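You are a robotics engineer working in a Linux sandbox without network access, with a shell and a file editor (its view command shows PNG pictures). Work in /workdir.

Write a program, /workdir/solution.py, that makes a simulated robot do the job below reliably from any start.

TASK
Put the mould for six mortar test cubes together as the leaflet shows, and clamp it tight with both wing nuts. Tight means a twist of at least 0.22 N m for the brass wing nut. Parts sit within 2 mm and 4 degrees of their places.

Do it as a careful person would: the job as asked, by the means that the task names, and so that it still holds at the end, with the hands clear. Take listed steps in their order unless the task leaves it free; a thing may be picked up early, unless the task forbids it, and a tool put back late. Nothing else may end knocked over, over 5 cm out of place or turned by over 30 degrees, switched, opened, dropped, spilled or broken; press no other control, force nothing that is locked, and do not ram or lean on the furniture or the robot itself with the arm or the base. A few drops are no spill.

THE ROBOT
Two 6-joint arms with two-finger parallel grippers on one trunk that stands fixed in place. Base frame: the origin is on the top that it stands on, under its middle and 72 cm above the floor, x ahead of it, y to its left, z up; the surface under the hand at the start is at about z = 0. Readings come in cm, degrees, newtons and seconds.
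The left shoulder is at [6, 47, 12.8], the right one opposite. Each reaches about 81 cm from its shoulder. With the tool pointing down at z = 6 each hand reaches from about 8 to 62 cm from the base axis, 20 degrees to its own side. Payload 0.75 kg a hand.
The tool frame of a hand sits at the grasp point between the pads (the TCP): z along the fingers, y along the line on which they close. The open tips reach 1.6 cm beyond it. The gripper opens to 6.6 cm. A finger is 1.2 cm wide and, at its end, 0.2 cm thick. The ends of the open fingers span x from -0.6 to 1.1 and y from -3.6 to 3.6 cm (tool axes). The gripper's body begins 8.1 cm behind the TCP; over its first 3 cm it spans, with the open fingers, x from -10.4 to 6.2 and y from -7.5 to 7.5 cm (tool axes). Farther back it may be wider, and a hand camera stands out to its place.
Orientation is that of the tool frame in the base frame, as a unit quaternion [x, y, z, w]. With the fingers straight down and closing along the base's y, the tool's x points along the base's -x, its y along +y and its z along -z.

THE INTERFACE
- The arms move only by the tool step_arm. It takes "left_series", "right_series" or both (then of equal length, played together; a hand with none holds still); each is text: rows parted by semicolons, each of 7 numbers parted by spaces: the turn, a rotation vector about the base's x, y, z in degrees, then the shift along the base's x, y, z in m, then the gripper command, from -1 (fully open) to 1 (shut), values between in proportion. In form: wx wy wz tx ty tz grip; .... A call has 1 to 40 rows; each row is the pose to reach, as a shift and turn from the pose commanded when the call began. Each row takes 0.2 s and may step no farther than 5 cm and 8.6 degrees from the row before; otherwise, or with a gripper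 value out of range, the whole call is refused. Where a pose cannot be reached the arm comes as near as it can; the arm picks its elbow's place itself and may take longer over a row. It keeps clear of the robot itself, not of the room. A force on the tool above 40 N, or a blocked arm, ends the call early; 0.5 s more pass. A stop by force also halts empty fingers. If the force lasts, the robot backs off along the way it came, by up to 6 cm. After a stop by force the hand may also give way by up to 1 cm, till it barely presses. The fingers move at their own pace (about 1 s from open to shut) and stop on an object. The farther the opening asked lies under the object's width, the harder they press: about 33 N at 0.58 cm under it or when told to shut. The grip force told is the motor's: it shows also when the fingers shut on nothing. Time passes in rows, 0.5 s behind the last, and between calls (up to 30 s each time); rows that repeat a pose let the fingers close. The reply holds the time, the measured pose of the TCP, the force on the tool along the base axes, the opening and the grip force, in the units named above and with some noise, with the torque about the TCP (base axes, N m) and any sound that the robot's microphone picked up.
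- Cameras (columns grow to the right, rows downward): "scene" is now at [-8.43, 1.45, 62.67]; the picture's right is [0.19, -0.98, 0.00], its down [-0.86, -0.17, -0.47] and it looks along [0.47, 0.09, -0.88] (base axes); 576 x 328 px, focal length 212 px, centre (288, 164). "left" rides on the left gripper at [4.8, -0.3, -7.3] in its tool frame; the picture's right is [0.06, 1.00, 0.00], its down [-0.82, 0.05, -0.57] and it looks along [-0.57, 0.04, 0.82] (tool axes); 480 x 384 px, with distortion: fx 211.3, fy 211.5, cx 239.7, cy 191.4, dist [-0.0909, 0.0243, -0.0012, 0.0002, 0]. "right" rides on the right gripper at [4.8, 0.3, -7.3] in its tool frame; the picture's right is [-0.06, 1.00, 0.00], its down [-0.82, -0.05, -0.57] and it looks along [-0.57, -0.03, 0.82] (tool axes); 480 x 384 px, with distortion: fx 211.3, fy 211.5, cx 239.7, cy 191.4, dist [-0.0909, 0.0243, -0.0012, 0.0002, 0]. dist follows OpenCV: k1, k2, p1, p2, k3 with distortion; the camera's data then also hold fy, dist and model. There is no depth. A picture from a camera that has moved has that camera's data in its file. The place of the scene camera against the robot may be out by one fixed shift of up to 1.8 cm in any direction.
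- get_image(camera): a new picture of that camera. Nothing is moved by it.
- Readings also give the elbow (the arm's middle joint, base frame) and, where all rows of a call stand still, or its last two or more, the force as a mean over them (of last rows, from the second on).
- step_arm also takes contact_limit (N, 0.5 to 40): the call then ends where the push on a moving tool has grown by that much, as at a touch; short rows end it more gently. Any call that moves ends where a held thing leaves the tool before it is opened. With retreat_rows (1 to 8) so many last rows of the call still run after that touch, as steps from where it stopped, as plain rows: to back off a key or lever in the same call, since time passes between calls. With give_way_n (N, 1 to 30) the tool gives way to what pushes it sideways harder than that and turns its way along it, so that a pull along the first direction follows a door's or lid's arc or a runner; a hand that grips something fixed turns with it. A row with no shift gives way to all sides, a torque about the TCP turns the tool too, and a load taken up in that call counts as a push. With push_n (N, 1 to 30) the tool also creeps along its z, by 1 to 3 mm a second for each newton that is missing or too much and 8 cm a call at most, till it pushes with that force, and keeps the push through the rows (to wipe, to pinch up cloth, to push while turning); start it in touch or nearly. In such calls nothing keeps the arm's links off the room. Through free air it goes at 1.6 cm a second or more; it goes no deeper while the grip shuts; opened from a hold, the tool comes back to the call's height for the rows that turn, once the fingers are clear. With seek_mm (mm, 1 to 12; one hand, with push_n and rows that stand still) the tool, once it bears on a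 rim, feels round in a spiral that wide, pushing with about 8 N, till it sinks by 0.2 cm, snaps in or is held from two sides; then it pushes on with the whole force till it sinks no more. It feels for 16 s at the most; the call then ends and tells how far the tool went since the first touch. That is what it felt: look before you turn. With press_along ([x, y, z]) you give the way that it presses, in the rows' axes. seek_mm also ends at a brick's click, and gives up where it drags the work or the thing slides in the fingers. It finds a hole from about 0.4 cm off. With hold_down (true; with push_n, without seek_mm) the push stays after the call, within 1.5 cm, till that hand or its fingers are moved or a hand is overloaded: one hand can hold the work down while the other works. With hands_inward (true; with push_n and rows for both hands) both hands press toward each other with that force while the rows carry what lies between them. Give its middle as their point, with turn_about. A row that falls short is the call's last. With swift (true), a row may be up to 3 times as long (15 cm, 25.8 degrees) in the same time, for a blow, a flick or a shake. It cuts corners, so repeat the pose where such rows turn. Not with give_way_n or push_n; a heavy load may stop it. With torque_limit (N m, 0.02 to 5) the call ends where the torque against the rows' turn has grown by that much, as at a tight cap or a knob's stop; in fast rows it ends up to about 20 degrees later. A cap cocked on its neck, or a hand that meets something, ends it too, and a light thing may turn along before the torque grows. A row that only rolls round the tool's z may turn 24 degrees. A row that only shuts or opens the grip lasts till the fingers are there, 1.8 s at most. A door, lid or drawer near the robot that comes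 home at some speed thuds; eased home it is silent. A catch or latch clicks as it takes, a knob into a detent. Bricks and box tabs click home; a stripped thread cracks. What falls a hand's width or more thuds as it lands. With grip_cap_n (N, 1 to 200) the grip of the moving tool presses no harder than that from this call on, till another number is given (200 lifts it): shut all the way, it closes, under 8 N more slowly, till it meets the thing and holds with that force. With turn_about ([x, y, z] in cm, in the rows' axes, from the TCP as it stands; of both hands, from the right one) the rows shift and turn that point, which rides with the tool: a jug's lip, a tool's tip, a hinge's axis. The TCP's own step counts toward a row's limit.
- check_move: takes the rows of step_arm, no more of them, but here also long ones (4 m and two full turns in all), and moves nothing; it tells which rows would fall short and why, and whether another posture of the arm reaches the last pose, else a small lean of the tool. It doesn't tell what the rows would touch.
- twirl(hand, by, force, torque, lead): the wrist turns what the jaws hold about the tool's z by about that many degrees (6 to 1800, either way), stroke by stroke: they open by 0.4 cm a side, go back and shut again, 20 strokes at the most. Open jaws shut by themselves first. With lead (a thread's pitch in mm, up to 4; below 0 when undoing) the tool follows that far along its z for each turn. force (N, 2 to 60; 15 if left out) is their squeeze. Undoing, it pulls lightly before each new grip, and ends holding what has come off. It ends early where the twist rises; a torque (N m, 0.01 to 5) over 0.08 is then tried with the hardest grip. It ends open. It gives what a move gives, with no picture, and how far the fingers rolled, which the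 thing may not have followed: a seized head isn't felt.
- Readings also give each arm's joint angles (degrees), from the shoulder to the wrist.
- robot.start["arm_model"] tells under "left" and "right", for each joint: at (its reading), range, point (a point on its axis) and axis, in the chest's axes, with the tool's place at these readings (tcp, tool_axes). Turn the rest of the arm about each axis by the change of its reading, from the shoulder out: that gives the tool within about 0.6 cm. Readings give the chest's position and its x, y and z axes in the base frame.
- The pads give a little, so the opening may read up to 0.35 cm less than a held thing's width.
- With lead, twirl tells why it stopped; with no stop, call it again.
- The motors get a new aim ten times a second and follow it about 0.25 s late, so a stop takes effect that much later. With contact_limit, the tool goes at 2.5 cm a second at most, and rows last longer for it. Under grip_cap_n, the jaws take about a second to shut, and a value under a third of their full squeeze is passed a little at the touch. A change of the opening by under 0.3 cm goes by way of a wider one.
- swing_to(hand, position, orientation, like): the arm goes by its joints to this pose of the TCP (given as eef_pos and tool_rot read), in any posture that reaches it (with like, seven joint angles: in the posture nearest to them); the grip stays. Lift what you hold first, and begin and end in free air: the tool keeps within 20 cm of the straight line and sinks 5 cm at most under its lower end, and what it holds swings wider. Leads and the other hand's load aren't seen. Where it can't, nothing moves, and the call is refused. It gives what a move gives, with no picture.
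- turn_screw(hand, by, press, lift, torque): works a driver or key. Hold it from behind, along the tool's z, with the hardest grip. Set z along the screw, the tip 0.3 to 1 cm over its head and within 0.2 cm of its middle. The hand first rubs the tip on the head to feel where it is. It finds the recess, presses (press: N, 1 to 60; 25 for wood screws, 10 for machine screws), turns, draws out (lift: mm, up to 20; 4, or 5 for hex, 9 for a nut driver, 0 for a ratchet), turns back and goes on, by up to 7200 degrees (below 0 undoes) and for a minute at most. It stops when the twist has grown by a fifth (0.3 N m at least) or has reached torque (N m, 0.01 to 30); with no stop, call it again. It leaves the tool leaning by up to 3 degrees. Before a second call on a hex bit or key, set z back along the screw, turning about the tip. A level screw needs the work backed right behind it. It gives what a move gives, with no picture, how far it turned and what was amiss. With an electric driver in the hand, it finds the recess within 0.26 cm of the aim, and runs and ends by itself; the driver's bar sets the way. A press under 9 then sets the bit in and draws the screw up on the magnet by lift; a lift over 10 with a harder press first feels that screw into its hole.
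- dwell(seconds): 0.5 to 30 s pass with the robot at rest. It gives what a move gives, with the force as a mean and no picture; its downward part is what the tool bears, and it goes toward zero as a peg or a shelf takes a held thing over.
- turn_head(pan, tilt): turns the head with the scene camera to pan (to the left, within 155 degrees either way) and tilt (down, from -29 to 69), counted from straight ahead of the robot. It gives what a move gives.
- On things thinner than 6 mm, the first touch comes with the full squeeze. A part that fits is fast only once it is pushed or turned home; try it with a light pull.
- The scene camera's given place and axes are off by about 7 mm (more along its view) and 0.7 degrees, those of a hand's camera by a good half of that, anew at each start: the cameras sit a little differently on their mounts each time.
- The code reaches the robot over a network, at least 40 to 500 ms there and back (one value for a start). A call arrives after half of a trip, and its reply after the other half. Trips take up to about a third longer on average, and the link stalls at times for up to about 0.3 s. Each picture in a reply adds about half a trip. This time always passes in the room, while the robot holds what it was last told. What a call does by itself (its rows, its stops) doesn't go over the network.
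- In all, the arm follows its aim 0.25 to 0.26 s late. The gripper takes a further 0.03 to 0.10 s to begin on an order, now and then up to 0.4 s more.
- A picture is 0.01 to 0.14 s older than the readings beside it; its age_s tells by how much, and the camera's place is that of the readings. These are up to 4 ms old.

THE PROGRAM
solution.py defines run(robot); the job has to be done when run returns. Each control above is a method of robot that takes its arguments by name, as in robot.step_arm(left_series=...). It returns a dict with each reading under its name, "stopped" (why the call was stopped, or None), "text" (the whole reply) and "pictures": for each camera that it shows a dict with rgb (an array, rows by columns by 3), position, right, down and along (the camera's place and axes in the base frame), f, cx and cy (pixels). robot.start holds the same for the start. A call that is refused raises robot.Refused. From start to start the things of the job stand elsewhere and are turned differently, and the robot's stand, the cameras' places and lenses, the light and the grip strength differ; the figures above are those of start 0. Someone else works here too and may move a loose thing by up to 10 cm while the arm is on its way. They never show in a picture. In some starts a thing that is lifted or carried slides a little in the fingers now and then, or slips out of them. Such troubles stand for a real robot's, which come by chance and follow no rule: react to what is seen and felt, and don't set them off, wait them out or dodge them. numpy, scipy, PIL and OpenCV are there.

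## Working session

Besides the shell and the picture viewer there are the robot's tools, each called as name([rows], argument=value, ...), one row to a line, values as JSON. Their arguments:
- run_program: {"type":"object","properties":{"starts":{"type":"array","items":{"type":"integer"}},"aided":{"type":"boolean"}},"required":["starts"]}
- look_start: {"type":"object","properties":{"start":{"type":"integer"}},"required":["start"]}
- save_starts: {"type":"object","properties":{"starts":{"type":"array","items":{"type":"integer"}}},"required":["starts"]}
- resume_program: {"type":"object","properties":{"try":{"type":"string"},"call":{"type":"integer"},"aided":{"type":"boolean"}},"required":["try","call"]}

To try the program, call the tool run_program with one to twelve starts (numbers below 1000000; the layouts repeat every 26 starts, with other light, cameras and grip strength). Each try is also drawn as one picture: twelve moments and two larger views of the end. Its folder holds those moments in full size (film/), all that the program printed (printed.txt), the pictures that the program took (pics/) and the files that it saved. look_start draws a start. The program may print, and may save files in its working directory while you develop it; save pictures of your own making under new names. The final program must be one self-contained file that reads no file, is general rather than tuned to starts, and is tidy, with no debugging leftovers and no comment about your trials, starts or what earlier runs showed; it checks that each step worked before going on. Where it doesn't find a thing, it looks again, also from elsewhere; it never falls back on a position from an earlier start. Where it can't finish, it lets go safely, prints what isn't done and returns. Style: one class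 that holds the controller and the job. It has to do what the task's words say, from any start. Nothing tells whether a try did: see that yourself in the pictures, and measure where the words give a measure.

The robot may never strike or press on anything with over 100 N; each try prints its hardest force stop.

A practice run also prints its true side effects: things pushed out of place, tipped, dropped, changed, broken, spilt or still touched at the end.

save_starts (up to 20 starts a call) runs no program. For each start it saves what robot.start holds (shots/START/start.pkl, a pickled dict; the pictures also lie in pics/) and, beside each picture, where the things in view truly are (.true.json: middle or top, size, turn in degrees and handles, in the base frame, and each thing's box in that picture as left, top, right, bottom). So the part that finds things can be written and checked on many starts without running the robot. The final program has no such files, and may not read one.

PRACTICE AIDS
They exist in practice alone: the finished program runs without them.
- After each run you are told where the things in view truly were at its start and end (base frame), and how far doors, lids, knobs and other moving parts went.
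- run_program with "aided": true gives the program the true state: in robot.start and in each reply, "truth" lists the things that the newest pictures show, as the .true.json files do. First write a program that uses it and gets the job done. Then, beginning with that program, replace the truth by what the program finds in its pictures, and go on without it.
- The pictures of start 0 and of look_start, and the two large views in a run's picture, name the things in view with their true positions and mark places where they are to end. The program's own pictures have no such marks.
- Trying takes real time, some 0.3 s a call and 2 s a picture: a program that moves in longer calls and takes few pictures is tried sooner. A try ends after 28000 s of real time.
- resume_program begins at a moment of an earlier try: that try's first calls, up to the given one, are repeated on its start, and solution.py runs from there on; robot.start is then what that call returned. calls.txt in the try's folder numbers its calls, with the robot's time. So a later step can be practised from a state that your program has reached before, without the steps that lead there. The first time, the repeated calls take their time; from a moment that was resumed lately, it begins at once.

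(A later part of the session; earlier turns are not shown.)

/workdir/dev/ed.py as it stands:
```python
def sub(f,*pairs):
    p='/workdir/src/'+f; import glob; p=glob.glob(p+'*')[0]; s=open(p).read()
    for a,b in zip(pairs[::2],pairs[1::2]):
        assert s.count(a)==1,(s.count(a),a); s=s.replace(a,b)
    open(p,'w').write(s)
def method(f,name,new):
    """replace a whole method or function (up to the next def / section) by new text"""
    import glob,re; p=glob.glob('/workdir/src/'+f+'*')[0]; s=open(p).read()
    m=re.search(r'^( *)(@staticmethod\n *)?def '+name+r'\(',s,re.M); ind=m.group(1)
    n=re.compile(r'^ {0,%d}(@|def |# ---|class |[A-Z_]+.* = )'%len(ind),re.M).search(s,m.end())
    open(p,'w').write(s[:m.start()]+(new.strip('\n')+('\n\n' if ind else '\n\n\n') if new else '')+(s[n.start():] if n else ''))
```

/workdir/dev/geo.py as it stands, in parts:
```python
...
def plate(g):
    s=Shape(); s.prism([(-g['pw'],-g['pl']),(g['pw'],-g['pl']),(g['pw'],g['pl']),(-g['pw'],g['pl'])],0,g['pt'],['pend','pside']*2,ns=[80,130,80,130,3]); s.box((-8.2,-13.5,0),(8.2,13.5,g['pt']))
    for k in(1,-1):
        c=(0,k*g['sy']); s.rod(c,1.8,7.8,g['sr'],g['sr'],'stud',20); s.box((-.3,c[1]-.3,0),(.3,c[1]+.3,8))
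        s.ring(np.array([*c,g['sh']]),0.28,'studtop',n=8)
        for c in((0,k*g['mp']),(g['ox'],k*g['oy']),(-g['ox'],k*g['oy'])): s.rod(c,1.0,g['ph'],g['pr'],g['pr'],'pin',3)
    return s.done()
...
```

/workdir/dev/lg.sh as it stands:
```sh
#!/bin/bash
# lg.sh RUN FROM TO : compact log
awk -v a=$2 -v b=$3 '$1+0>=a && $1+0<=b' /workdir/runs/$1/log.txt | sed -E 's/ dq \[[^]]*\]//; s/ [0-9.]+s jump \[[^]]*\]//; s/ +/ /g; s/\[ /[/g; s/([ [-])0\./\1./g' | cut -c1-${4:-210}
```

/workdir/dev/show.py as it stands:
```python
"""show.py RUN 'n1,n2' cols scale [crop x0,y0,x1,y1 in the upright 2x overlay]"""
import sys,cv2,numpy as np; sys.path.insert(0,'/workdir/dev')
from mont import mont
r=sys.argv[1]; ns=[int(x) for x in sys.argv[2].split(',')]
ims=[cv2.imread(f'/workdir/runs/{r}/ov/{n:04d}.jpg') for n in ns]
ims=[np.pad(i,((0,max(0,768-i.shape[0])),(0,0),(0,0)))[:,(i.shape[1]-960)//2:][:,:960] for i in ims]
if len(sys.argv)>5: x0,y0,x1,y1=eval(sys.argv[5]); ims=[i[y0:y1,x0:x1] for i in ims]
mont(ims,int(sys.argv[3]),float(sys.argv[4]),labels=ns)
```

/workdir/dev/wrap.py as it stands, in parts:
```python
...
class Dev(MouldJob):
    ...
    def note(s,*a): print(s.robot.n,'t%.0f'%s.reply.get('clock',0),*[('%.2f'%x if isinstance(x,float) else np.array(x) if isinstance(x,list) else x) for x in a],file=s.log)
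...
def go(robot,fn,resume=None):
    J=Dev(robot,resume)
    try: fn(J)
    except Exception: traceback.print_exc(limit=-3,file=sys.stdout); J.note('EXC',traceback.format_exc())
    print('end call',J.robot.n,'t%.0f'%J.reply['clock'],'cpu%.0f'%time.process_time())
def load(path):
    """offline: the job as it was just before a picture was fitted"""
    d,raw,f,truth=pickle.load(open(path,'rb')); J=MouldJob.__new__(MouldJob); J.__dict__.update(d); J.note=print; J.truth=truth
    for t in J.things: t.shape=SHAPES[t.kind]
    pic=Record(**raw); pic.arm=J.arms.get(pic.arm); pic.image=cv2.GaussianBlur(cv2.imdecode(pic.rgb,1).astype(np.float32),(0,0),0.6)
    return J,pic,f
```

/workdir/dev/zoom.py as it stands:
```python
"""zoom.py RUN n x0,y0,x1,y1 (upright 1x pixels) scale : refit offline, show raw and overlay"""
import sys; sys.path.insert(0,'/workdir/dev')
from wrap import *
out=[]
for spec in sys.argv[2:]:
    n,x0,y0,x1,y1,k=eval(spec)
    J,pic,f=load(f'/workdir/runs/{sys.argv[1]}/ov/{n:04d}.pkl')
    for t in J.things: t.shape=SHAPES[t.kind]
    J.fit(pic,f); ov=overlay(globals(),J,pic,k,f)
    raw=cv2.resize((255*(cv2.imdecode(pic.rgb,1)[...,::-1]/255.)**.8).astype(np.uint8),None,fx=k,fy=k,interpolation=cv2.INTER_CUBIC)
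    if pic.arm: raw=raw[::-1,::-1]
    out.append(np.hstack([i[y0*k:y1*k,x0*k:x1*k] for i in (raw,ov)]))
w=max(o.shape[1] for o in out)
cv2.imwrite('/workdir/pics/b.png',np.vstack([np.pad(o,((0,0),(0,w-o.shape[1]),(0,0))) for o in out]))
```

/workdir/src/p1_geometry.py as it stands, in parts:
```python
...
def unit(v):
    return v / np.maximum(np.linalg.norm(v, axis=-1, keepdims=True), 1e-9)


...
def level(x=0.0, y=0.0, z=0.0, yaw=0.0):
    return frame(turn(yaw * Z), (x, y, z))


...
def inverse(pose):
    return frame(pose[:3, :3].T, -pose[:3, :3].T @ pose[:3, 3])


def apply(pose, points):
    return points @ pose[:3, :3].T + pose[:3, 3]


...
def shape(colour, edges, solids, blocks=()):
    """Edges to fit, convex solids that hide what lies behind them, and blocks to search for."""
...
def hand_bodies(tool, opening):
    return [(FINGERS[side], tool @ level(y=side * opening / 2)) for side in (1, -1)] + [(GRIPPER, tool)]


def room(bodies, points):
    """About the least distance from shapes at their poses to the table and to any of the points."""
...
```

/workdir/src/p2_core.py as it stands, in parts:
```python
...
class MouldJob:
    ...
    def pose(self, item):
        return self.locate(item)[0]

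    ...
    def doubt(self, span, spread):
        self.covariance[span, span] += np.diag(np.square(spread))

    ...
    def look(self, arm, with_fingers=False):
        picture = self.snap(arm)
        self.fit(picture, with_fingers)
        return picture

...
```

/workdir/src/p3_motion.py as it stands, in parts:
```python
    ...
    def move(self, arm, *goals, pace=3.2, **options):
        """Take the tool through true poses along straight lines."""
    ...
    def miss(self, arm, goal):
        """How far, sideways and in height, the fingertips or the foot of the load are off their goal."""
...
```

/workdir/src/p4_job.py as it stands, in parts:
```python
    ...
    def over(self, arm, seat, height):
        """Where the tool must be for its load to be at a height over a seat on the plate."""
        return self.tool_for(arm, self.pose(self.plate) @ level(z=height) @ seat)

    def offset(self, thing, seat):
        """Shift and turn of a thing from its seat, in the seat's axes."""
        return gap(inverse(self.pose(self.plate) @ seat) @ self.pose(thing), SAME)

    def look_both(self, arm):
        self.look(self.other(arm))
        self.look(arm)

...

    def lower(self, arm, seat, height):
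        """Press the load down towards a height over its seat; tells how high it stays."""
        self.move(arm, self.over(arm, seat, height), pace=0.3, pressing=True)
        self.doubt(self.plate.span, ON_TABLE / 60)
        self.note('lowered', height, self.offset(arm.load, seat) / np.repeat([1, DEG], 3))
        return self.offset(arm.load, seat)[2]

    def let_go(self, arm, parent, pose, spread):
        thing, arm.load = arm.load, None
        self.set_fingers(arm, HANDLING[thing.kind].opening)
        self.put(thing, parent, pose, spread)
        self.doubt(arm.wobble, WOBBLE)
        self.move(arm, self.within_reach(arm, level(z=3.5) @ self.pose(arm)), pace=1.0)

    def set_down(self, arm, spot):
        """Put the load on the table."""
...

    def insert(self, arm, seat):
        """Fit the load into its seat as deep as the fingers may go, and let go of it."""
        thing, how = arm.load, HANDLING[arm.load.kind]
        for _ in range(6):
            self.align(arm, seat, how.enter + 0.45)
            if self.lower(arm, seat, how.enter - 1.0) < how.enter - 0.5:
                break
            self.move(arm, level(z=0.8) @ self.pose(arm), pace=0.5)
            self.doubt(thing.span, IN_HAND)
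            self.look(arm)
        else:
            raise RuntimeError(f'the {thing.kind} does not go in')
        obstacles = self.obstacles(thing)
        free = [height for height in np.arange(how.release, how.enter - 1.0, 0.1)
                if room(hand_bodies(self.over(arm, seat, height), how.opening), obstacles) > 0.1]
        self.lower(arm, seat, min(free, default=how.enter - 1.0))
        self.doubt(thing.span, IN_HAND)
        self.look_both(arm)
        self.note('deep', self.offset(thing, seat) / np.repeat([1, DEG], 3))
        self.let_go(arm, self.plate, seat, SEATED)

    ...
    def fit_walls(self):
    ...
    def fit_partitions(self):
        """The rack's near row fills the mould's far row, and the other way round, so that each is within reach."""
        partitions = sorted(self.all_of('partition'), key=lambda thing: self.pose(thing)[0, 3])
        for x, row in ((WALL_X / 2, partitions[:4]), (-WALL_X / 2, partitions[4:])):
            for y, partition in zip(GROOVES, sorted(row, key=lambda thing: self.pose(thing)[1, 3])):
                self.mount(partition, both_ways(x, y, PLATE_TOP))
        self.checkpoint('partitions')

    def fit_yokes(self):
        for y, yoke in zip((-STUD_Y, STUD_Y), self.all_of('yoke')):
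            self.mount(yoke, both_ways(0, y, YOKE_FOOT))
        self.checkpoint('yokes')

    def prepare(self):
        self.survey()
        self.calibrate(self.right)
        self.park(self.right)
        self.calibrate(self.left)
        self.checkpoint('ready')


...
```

resume_program(try="014_start5", call=164, aided=true)

```text
start 5: the program ran to its end; ended at 539 s after 130 calls; force stops 0; side effects: mould partition is still touched; picture: runs/015_start5/film.png
truly, at the start (base frame, cm): mould base middle [30.4, 0.2, 4.1], turned -103.0 degrees; outer mould wall middle [25.8, 29.6, 2.5], turned -93.0 degrees; outer mould wall middle [32.7, 29.2, 2.5], turned -89.0 degrees; middle mould wall middle [44.8, 27.6, 2.5], turned -60.0 degrees; mould partition middle [24.2, -18.7, 2.9], turned -90.0 degrees; mould partition middle [24.2, -22.9, 2.9], turned -90.0 degrees; mould partition middle [24.2, -27.1, 2.9], turned -90.0 degrees; mould partition middle [24.2, -31.3, 2.9], turned -90.0 degrees; mould partition middle [32.8, -18.7, 2.9], turned -90.0 degrees; mould partition middle [32.8, -22.9, 2.9], turned -90.0 degrees; mould partition middle [32.8, -27.1, 2.9], turned -90.0 degrees; mould partition middle [32.8, -31.3, 2.9], turned -90.0 degrees; mould yoke middle [28.0, -38.1, 0.9], turned -84.0 degrees; mould yoke middle [24.7, -45.7, 0.9], turned -113.0 degrees; brass wing nut middle [15.5, 17.0, 1.2], turned -118.0 degrees; brass wing nut middle [10.3, 21.4, 1.2], turned -99.0 degrees
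truly, at the end (base frame, cm): mould base middle [30.4, 0.2, 4.1], turned -103.0 degrees; outer mould wall middle [36.5, -1.1, 3.5], turned 77.0 degrees; outer mould wall middle [24.4, 1.5, 3.5], turned -103.0 degrees; middle mould wall middle [30.4, 0.2, 3.5], turned -103.0 degrees; mould partition middle [24.2, -18.7, 2.9], turned -90.0 degrees; mould partition middle [24.2, -22.9, 2.9], turned -90.0 degrees; mould partition middle [24.2, -27.1, 2.9], turned -90.0 degrees; mould partition middle [31.6, -8.6, 7.8], turned -103.0 degrees; mould partition middle [32.8, -18.7, 2.9], turned -90.0 degrees; mould partition middle [32.8, -22.9, 2.9], turned -90.0 degrees; mould partition middle [32.8, -27.1, 2.9], turned -90.0 degrees; mould partition middle [32.8, -31.3, 2.9], turned -90.0 degrees; mould yoke middle [28.0, -38.1, 0.9], turned -84.0 degrees; mould yoke middle [24.7, -45.7, 0.9], turned -113.0 degrees; brass wing nut middle [15.5, 17.0, 1.2], turned -118.0 degrees; brass wing nut middle [10.3, 21.4, 1.2], turned -99.0 degrees
0 0 steps [0.12 0.03 0.07] [-0.00  0.03 -0.05] [-0.04  0.02  0.04] [ 0.04 -0.01 -0.12] | at [ 0.04 -0.01 -0.21] end [ 0.04 -0.08  4.27] IN
0 0 steps [0.02 0.08 0.37] [0.07 0.06 0.01] [-0.00 -0.10 -0.05] [-0.07 -0.13 -0.06] | at [-0.07 -0.13  0.07] end [0.05 0.00 4.53] IN
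0 0.1 steps [ 0.07  0.06 -0.05] [-0.04  0.11  0.01] [-0.03 -0.08 -0.08] [-0.01 -0.10  0.03] | at [-0.01  0.00  0.17] end [0.07 0.33 5.05] no
0 -0.1 steps [0.10 0.04 0.05] [0.00 0.06 0.09] [-0.05 -0.05 -0.03] [-0.01 -0.05 -0.10] | at [-0.01 -0.15 -0.26] end [-0.02 -0.06  4.48] IN
0 0.18 steps [0.02 0.17 0.45] [ 0.09 -0.01 -0.17] [ 0.02  0.01 -0.21] [-0.05 -0.15 -0.09] | at [-0.05  0.03  0.13] end [0.07 0.45 5.02] no
0 -0.18 steps [-0.01  0.02  0.07] [ 0.03 -0.00  0.13] [-0.02  0.06 -0.08] [ 0.02  0.02 -0.05] | at [ 0.02 -0.16  0.06] end [ 0.00 -0.12  4.42] IN
0.1 0 steps [0.03 0.01 0.28] [-0.01  0.04 -0.23] [-0.07 -0.05 -0.26] [-0.01 -0.02 -0.06] | at [ 0.09 -0.02  0.17] end [0.10 0.03 4.43] IN
-0.1 0 steps [0.07 0.05 0.37] [ 0.05 -0.05 -0.11] [ 0.06  0.08 -0.17] [-0.01  0.05  0.07] | at [-0.11  0.05 -0.15] end [-0.05 -0.02  4.38] IN
0.18 0 steps [0.16 0.01 0.01] [-0.01 -0.04 -0.17] [-0.09  0.02  0.02] [-0.01  0.00 -0.08] | at [0.17 0.00 0.05] end [0.30 0.18 5.00] no
-0.18 0 steps [0.05 0.00 0.13] [ 0.01  0.04 -0.11] [-0.01  0.02  0.00] [-0.03  0.06  0.13] | at [-0.21  0.06  0.00] end [-0.10 -0.04  4.40] IN
0 0 steps [ 0.01 -0.00  0.01] [-0.06 -0.10 -0.33] [ 0.10 -0.02  0.03] [-0.06  0.09  0.07] | at [-0.06  0.09 -0.08] end [ 0.07 -0.04  4.48] IN
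0.07 0.07 steps [ 0.07  0.09 -0.07] [ 0.01 -0.06 -0.37] [-0.02  0.03  0.23] [0.05 0.05 0.06] | at [ 0.12  0.12 -0.14] end [0.16 0.28 5.04] no
-0.07 -0.07 steps [0.03 0.10 0.25] [ 0.00  0.00 -0.20] [-0.02 -0.03 -0.07] [-0.04 -0.02 -0.04] | at [-0.11 -0.09  0.11] end [-0.06 -0.12  4.30] IN
0 0.26 steps [ 0.08  0.03 -0.10] [-0.09  0.13 -0.08] [ 0.02  0.04 -0.08] [ 0.01 -0.12 -0.09] | at [0.01 0.14 0.10] end [0.04 0.29 5.10] no
0 -0.26 steps [-0.07 -0.14  0.14] [0.05 0.13 0.16] [ 0.02  0.07 -0.02] [ 0.04  0.02 -0.03] | at [ 0.04 -0.24  0.07] end [-0.02 -0.11  4.51] IN
0 0 steps [ 0.02  0.04 -0.03] [ 0.02 -0.03  0.05] [ 0.00 -0.05 -0.15] [-0.01  0.06  0.02] | at [-0.01  0.06 -0.15] end [0.04 0.04 4.42] IN
end call 294 t539 cpu23
```

```bash
cd /workdir
PYTHONPATH=dev python3 - <<'EOF'
from ed import *
method('p4','align','''
    def height_over(self, thing, seat):
        """How far the highest corner of a thing's foot is above its seat."""
        foot = box(thing.shape.low, thing.shape.high * (1, 1, 0))
        return apply(inverse(self.pose(self.plate) @ seat) @ self.pose(thing), foot)[:, 2].max()

    def approach(self, arm, seat, height):
        """Bring the load down to a height over its seat in short steps, so that no joint turns round at the end."""
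        self.move(arm, self.over(arm, seat, height + 1.3), pace=1.5)
        self.look_both(arm)
        for rest in (0.7, 0.35, 0.1, 0, 0):
            self.move(arm, self.over(arm, seat, height + rest), pace=0.3)
            if rest < 0.2 and self.miss(arm, self.over(arm, seat, height))[0] < 0.1:
                break
        self.note('offset', self.offset(arm.load, seat) / np.repeat([1, DEG], 3))
''')
method('p4','lower','''
    def lower(self, arm, seat, height):
        """Press the load down towards a height over its seat, and look where it has got to."""
        self.move(arm, self.over(arm, seat, height), pace=0.25, pressing=True)
        self.doubt(self.plate.span, ON_TABLE / 60)
        self.doubt(arm.load.span, IN_HAND)
        self.look(arm)
        self.note('lowered', height, self.offset(arm.load, seat) / np.repeat([1, DEG], 3))

    def trial_seats(self, arm, seat):
        """The seat, then places round it; a blocked hand slides away from its shoulder, so all lie a little short."""
        inward = unit((apply(inverse(self.pose(self.plate)), arm.shoulder) - seat[:3, 3]) * (1, 1, 0))
        for along, across in ((6, 0), (6, 0), (16, 0), (6, 10), (6, -10), (-5, 0), (18, 10), (18, -10), (0, 0), (25, 0)):
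            yield level(*(along * inward + across * np.cross(Z, inward)) / 100) @ seat
''')
method('p4','insert','''
    def insert(self, arm, seat):
        """Fit the load into its seat as deep as the fingers may go, and let go of it."""
        thing, how = arm.load, HANDLING[arm.load.kind]
        for trial in self.trial_seats(arm, seat):
            self.approach(arm, trial, how.enter + 0.3)
            self.lower(arm, trial, how.enter - 0.9)
            if self.height_over(thing, seat) < how.enter - 0.35:
                break
            self.note('BLOCKED')
        else:
            raise RuntimeError(f'the {thing.kind} does not go in')
        obstacles = self.obstacles(thing)
        free = [height for height in np.arange(how.release, how.enter - 1.0, 0.1)
                if room(hand_bodies(self.over(arm, seat, height), how.opening), obstacles) > 0.1]
        self.lower(arm, seat, min(free, default=how.enter - 1.0))
        self.let_go(arm, self.plate, seat, SEATED)
''')
EOF
python3 dev/mock.py '[5]' 'J.prepare();J.fit_walls();J.fit_partitions();J.fit_yokes()'; cat > solution.py <<'EOF'
import sys; sys.path.insert(0,'/workdir/dev')
from wrap import *
def job(J):
    J.prepare(); J.fit_walls(); J.fit_partitions(); J.fit_yokes()
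def run(robot): go(robot,job)
EOF
sed -i 's/traceback.print_exc(limit=-3,file=sys.stdout)/print(" < ".join(f.name for f in traceback.extract_tb(sys.exc_info()[2])[::-1]),repr(sys.exc_info()[1]))/' dev/wrap.py
```

```text
5 | calls | 257 | pics | 188 | t886 | l0 l0 l10 r0 r0 r18 r30 r0 r0 r12 r27 r0 r0>14,0 l0 | reach left prepare/survey
```

run_program(starts=[0,11,5,4], aided=true)

```text
start 0: the program ran to its end; ended at 522 s after 308 calls; force stops 0; side effects: none; picture: runs/016_start0/film.png
truly, at the start (base frame, cm): mould base middle [27.7, 5.7, 4.1], turned -86.0 degrees; outer mould wall middle [23.7, 33.4, 2.5], turned -95.0 degrees; outer mould wall middle [28.0, 35.4, 2.5], turned -93.0 degrees; middle mould wall middle [36.3, 34.4, 2.5], turned -87.0 degrees; mould partition middle [19.2, -13.7, 2.9], turned -90.0 degrees; mould partition middle [19.2, -17.9, 2.9], turned -90.0 degrees; mould partition middle [19.2, -22.1, 2.9], turned -90.0 degrees; mould partition middle [19.2, -26.3, 2.9], turned -90.0 degrees; mould partition middle [27.8, -13.7, 2.9], turned -90.0 degrees; mould partition middle [27.8, -17.9, 2.9], turned -90.0 degrees; mould partition middle [27.8, -22.1, 2.9], turned -90.0 degrees; mould partition middle [27.8, -26.3, 2.9], turned -90.0 degrees; mould yoke middle [16.0, -32.6, 0.9], turned -95.0 degrees; mould yoke middle [33.3, -36.9, 0.9], turned -66.0 degrees; brass wing nut middle [12.1, 17.9, 1.2], turned -114.0 degrees; brass wing nut middle [12.4, 34.5, 1.2], turned -118.0 degrees
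truly, at the end (base frame, cm): mould base middle [27.7, 5.7, 4.1], turned -86.0 degrees; outer mould wall middle [21.6, 5.3, 3.5], turned -86.0 degrees; outer mould wall middle [33.9, 6.1, 3.5], turned 94.0 degrees; middle mould wall middle [27.7, 5.8, 3.5], turned -86.0 degrees; mould partition middle [30.2, 14.3, 3.5], turned -86.0 degrees; mould partition middle [30.6, 8.7, 3.5], turned -86.0 degrees; mould partition middle [31.0, 3.2, 3.5], turned -86.0 degrees; mould partition middle [31.4, -2.4, 3.5], turned -86.0 degrees; mould partition middle [27.8, -13.7, 2.9], turned -90.0 degrees; mould partition middle [27.8, -17.9, 2.9], turned -90.0 degrees; mould partition middle [27.8, -22.1, 2.9], turned -90.0 degrees; mould partition middle [25.2, -2.8, 3.5], turned -86.0 degrees; mould yoke middle [16.0, -32.6, 0.9], turned -95.0 degrees; mould yoke middle [33.3, -36.9, 0.9], turned -66.0 degrees; brass wing nut middle [12.1, 17.9, 1.2], turned -114.0 degrees; brass wing nut middle [12.4, 34.5, 1.2], turned -118.0 degrees
ready call 23 t48 cpu9
walls call 126 t222 cpu32
mount < fit_partitions < job < go RuntimeError('the partition does not go down into its seat')
end call 308 t522 cpu72

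start 11: the program ran to its end; ended at 817 s after 483 calls; force stops 0; side effects: none; picture: runs/016_start11/film.png
truly, at the start (base frame, cm): mould base middle [29.1, 11.7, 4.1], turned -88.0 degrees; outer mould wall middle [27.5, 39.5, 2.5], turned -96.0 degrees; outer mould wall middle [32.7, 39.4, 2.5], turned -92.0 degrees; middle mould wall middle [50.6, 34.8, 2.5], turned -96.0 degrees; mould partition middle [24.2, -8.7, 2.9], turned -90.0 degrees; mould partition middle [24.2, -12.9, 2.9], turned -90.0 degrees; mould partition middle [24.2, -17.1, 2.9], turned -90.0 degrees; mould partition middle [24.2, -21.3, 2.9], turned -90.0 degrees; mould partition middle [32.8, -8.7, 2.9], turned -90.0 degrees; mould partition middle [32.8, -12.9, 2.9], turned -90.0 degrees; mould partition middle [32.8, -17.1, 2.9], turned -90.0 degrees; mould partition middle [32.8, -21.3, 2.9], turned -90.0 degrees; mould yoke middle [23.4, -28.0, 0.9], turned -85.0 degrees; mould yoke middle [27.2, -37.0, 0.9], turned -94.0 degrees; brass wing nut middle [17.8, 28.1, 1.2], turned -91.0 degrees; brass wing nut middle [20.4, 33.9, 1.2], turned -108.0 degrees
truly, at the end (base frame, cm): mould base middle [29.1, 11.7, 4.1], turned -88.0 degrees; outer mould wall middle [35.3, 12.0, 3.5], turned 92.0 degrees; outer mould wall middle [22.9, 11.5, 3.5], turned -88.0 degrees; middle mould wall middle [29.1, 11.8, 3.5], turned -88.0 degrees; mould partition middle [31.9, 20.3, 3.5], turned -87.0 degrees; mould partition middle [32.2, 14.7, 3.5], turned -87.0 degrees; mould partition middle [32.3, 9.0, 3.5], turned -88.0 degrees; mould partition middle [32.5, 3.4, 3.5], turned -88.0 degrees; mould partition middle [25.7, 20.0, 3.5], turned -87.0 degrees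; mould partition middle [25.9, 14.4, 3.5], turned -88.0 degrees; mould partition middle [26.1, 8.8, 3.5], turned -87.0 degrees; mould partition middle [26.3, 3.2, 3.5], turned -87.0 degrees; mould yoke middle [28.7, 22.5, 6.1], turned 92.0 degrees; mould yoke middle [29.4, 0.9, 6.1], turned -88.0 degrees; brass wing nut middle [17.8, 28.1, 1.2], turned -91.0 degrees; brass wing nut middle [20.4, 33.9, 1.2], turned -108.0 degrees
ready call 23 t48 cpu9
walls call 127 t226 cpu32
partitions call 396 t662 cpu95
yokes call 483 t817 cpu114
end call 483 t817 cpu114

start 5: the program ran to its end; ended at 135 s after 69 calls; force stops 0; side effects: none; picture: runs/016_start5/film.png
truly, at the start (base frame, cm): mould base middle [30.4, 0.2, 4.1], turned -103.0 degrees; outer mould wall middle [25.8, 29.6, 2.5], turned -93.0 degrees; outer mould wall middle [32.7, 29.2, 2.5], turned -89.0 degrees; middle mould wall middle [44.8, 27.6, 2.5], turned -60.0 degrees; mould partition middle [24.2, -18.7, 2.9], turned -90.0 degrees; mould partition middle [24.2, -22.9, 2.9], turned -90.0 degrees; mould partition middle [24.2, -27.1, 2.9], turned -90.0 degrees; mould partition middle [24.2, -31.3, 2.9], turned -90.0 degrees; mould partition middle [32.8, -18.7, 2.9], turned -90.0 degrees; mould partition middle [32.8, -22.9, 2.9], turned -90.0 degrees; mould partition middle [32.8, -27.1, 2.9], turned -90.0 degrees; mould partition middle [32.8, -31.3, 2.9], turned -90.0 degrees; mould yoke middle [28.0, -38.1, 0.9], turned -84.0 degrees; mould yoke middle [24.7, -45.7, 0.9], turned -113.0 degrees; brass wing nut middle [15.5, 17.0, 1.2], turned -118.0 degrees; brass wing nut middle [10.3, 21.4, 1.2], turned -99.0 degrees
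truly, at the end (base frame, cm): mould base middle [30.4, 0.2, 4.1], turned -103.0 degrees; outer mould wall middle [25.8, 29.6, 2.5], turned -93.0 degrees; outer mould wall middle [32.7, 28.6, 2.5], turned -89.0 degrees; middle mould wall middle [30.4, 0.2, 3.5], turned -103.0 degrees; mould partition middle [24.2, -18.7, 2.9], turned -90.0 degrees; mould partition middle [24.2, -22.9, 2.9], turned -90.0 degrees; mould partition middle [24.2, -27.1, 2.9], turned -90.0 degrees; mould partition middle [24.2, -31.3, 2.9], turned -90.0 degrees; mould partition middle [32.8, -18.7, 2.9], turned -90.0 degrees; mould partition middle [32.8, -22.9, 2.9], turned -90.0 degrees; mould partition middle [32.8, -27.1, 2.9], turned -90.0 degrees; mould partition middle [32.8, -31.3, 2.9], turned -90.0 degrees; mould yoke middle [28.0, -38.1, 0.9], turned -84.0 degrees; mould yoke middle [24.7, -45.7, 0.9], turned -113.0 degrees; brass wing nut middle [15.5, 17.0, 1.2], turned -118.0 degrees; brass wing nut middle [10.3, 21.4, 1.2], turned -99.0 degrees
ready call 23 t54 cpu10
travel < bring < mount < fit_walls < job < go RuntimeError('the left arm was stopped on its way: stopped in row 10 (left hand): the held thing left the tool; the commanded pose is now the measured one')
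end call 69 t135 cpu21

start 4: the program ran to its end; ended at 955 s after 502 calls; force stops 0; side effects: none; picture: runs/016_start4/film.png
truly, at the start (base frame, cm): mould base middle [25.5, 10.5, 4.1], turned -99.0 degrees; outer mould wall middle [41.5, 35.2, 2.5], turned -89.0 degrees; outer mould wall middle [29.2, 41.5, 2.5], turned -104.0 degrees; middle mould wall middle [45.7, 29.1, 2.5], turned -90.0 degrees; mould partition middle [24.2, -8.7, 2.9], turned -90.0 degrees; mould partition middle [24.2, -12.9, 2.9], turned -90.0 degrees; mould partition middle [24.2, -17.1, 2.9], turned -90.0 degrees; mould partition middle [24.2, -21.3, 2.9], turned -90.0 degrees; mould partition middle [32.8, -8.7, 2.9], turned -90.0 degrees; mould partition middle [32.8, -12.9, 2.9], turned -90.0 degrees; mould partition middle [32.8, -17.1, 2.9], turned -90.0 degrees; mould partition middle [32.8, -21.3, 2.9], turned -90.0 degrees; mould yoke middle [32.3, -27.2, 0.9], turned -88.0 degrees; mould yoke middle [35.0, -33.5, 0.9], turned -82.0 degrees; brass wing nut middle [12.4, 26.2, 1.2], turned -73.0 degrees; brass wing nut middle [21.0, 40.8, 1.2], turned -127.0 degrees
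truly, at the end (base frame, cm): mould base middle [25.5, 10.5, 4.1], turned -99.0 degrees; outer mould wall middle [19.3, 11.5, 3.5], turned -99.0 degrees; outer mould wall middle [31.6, 9.5, 3.5], turned 81.0 degrees; middle mould wall middle [25.5, 10.5, 3.5], turned -99.0 degrees; mould partition middle [29.9, 18.3, 3.5], turned -100.0 degrees; mould partition middle [29.0, 12.8, 3.5], turned -99.0 degrees; mould partition middle [28.2, 7.2, 3.5], turned -100.0 degrees; mould partition middle [27.2, 1.7, 3.5], turned -100.0 degrees; mould partition middle [23.7, 19.3, 3.5], turned -99.0 degrees; mould partition middle [22.9, 13.7, 3.5], turned -99.0 degrees; mould partition middle [22.0, 8.2, 3.5], turned -99.0 degrees; mould partition middle [21.1, 2.7, 3.5], turned -99.0 degrees; mould yoke middle [40.9, -1.6, 1.2], turned 175.0 degrees; mould yoke middle [23.8, -0.2, 6.1], turned -99.0 degrees; brass wing nut middle [12.4, 26.2, 1.2], turned -73.0 degrees; brass wing nut middle [21.0, 40.8, 1.2], turned -127.0 degrees
ready call 23 t53 cpu9
walls call 124 t249 cpu31
partitions call 431 t819 cpu103
travel < bring < mount < fit_yokes < job < go RuntimeError('the left arm was stopped on its way: stopped in row 10 (left hand): the held thing left the tool; the commanded pose is now the measured one')
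end call 502 t954 cpu116
```

```bash
cd /workdir; dev/lg.sh 016_start5 62 70 250| grep -v Trace; echo; dev/lg.sh 016_start4 484 503 250 | grep -v ' see' ; echo; dev/lg.sh 016_start0 280 296 | sed -E 's/ (pl|mi|ou|yo|nu)[0-9]+:[0-9/]+//g'; for r in 0 11 4; do echo $r $(grep -c BLOCKED runs/016_start$r/log.txt) blocked of $(grep -c ' offset' runs/016_start$r/log.txt); done; grep -h TEXT runs/016*/log.txt | cut -c1-200
```

```text
62 t125 mv l 8 at [33.46 28.87 4.30] err [.00 .08 -.05 -.01 -.18 -.27] F [.80 -1.10 4.90] 
63 t125 see l pl0:8/83 mi10:9/54 ou11:9/146 ou12:8/108
64 t127 grip outer wall 1.15 [-.06 -.01 .07 .14 -.04 -.28]
65 t127 see l pl0:8/51 mi10:9/32 ou11:9/146 ou12:8/113 l-held [-.03 -.01 -.11 .27 -.17 -.16]
66 t131 mv l 7 at [33.35 28.98 6.22] err [-.07 .10 -.13 .13 .14 .24] F [1.60 -.70 -13.20] 
67 t131 see l pl0:8/45 mi10:9/50 ou11:9/146 ou12:8/138 l-held [-.02 -.01 -.13 .42 -.13 -.15]
69 t135 mv l 23 at [33.15 27.82 13.96] err [7.67 25.97 .35 -.73 .78 13.31] F [-.60 .70 -4.00] stopped in row 10 (left hand): the held thing left the tool; the commanded pose is now the measured one

485 t926 mv r 21 at [22.78 -28.25 22.71] err [-.22 -.25 .70 1.73 -1.40 .06] F [7.80 10.10 4.50] 
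485 t926 plan 18.03 20.00 left [26.83 21.32 5.23] True
486 t931 mv l 19 at [41.32 -1.69 6.03] err [-.22 .07 -1.12 1.18 .79 .28] F [-14.90 17.10 -.40] 
489 t936 mv l 6 at [41.70 -2.02 3.72] err [-.02 -.03 -.42 .33 .51 -.04] F [2.90 -3.40 4.70] 
491 t938 mv l 2 at [41.56 -2.03 3.62] err [-.14 -.01 -.52 .18 -.02 .13] F [19.00 -21.80 -1.70] 
492 t939 mv l 2 at [41.66 -1.92 3.84] err [-.04 .09 -.30 .26 .04 .13] F [-.40 -.60 -8.80] 
493 t942 mv l 6 at [41.81 -1.96 2.79] err [.10 .06 .15 -.01 -.10 -.03] F [-1.10 -.20 4.10] 
495 t944 mv l 2 at [41.66 -2.04 2.37] err [-.04 -.02 -.12 .13 .05 -.03] F [-11.40 14.30 .10] 
496 t945 mv l 2 at [41.71 -2.01 2.43] err [.02 .00 -.06 -.10 .21 -.16] F [2.40 -2.60 -6.30] 
497 t946 grip yoke 2.37 [-.02 -.00 -.06 -.27 .10 -.07]
499 t950 mv l 7 at [41.72 -1.88 3.86] err [-.07 .16 -.88 .87 .32 .14] F [.90 -1.00 -12.00] 
502 t954 mv l 41 at [40.25 -.32 14.02] err [13.85 -21.69 3.04 -.41 -4.54 -80.08] F [16.20 -18.00 4.70] stopped in row 10 (left hand): the held thing left the tool; the commanded pose is now the measured one
502 t954 EXC Traceback (most recent call last):

280 t471 mv r 2 at [25.09 -2.59 11.27] err [.08 -.09 -.28 -.29 .14 -.14] F [9.00 19.90 1.50] 
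281 t472 mv r 2 at [24.99 -2.54 11.13] err [-.03 -.03 -.17 -.12 .04 .08] F [9.10 21.00 1.70] 
281 t472 offset [-.04 -.04 5.23 -.11 .05 .07]
282 t475 mv r 9 P at [25.04 -2.43 10.29] err [.02 .08 .29 .12 -.23 .13] F [2.30 5.40 5.70] 
283 t475 see r pa2:7/94 pa4:8/19 pa5:9/13 pa6:8/113 r-held [.15 -.02 -.06 -.15 1.07 -.15]
283 t475 lowered 4.10 [-.04 .06 4.37 -.61 .53 .73]
284 t480 mv r 14 P at [25.08 -2.43 8.06] err [.08 .01 .13 -.25 -.16 .13] F [1.00 .30 4.60] 
285 t480 see r pa2:7/94 pa3:8/14 pa4:9/14 pa5:9/14 pa6:8/105 r-held [.15 -.02 -.07 -.11 1.01 -.08]
285 t480 lowered 2.10 [-.02 .04 2.19 -.09 -.15 .13]
287 t484 mv r 8 at [24.95 -2.44 11.21] err [-.07 .01 -.04 -.17 .13 .14] F [-.60 -2.50 -9.10] 
288 t484 see l pa5:8/34 pa6:7/20 pa9:7/16
289 t484 see r pa2:7/46 pa3:8/13 pa4:8/22 pa5:8/13 pa6:7/89
289 t484 seated? partition [-.03 -.01 .14 .17 -.17 .00] True
290 t487 mv r 2 at [24.96 -2.63 12.60] err [-.08 -.04 -.00 -.04 -.12 .05] F [-.90 -3.40 -7.90] 
292 t493 mv r 19 P at [25.14 -2.31 7.64] err [.09 .29 .54 .67 -.21 -.02] F [5.60 12.70 14.30] 
293 t495 mv r 7 at [25.04 -2.55 10.66] err [-.00 .04 .06 .10 .01 .15] F [-2.40 -3.50 -8.90] 
295 t496 see l pa5:8/34 pa6:6/22 pa9:7/15
296 t496 see r pa2:7/58 pa3:7/15 pa4:8/23 pa5:8/13 pa6:7/92
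296 t496 seated? partition [-.01 -.02 .16 .21 -.07 -.00] True
0 0 blocked of 8
11 1 blocked of 14
4 7 blocked of 19
```

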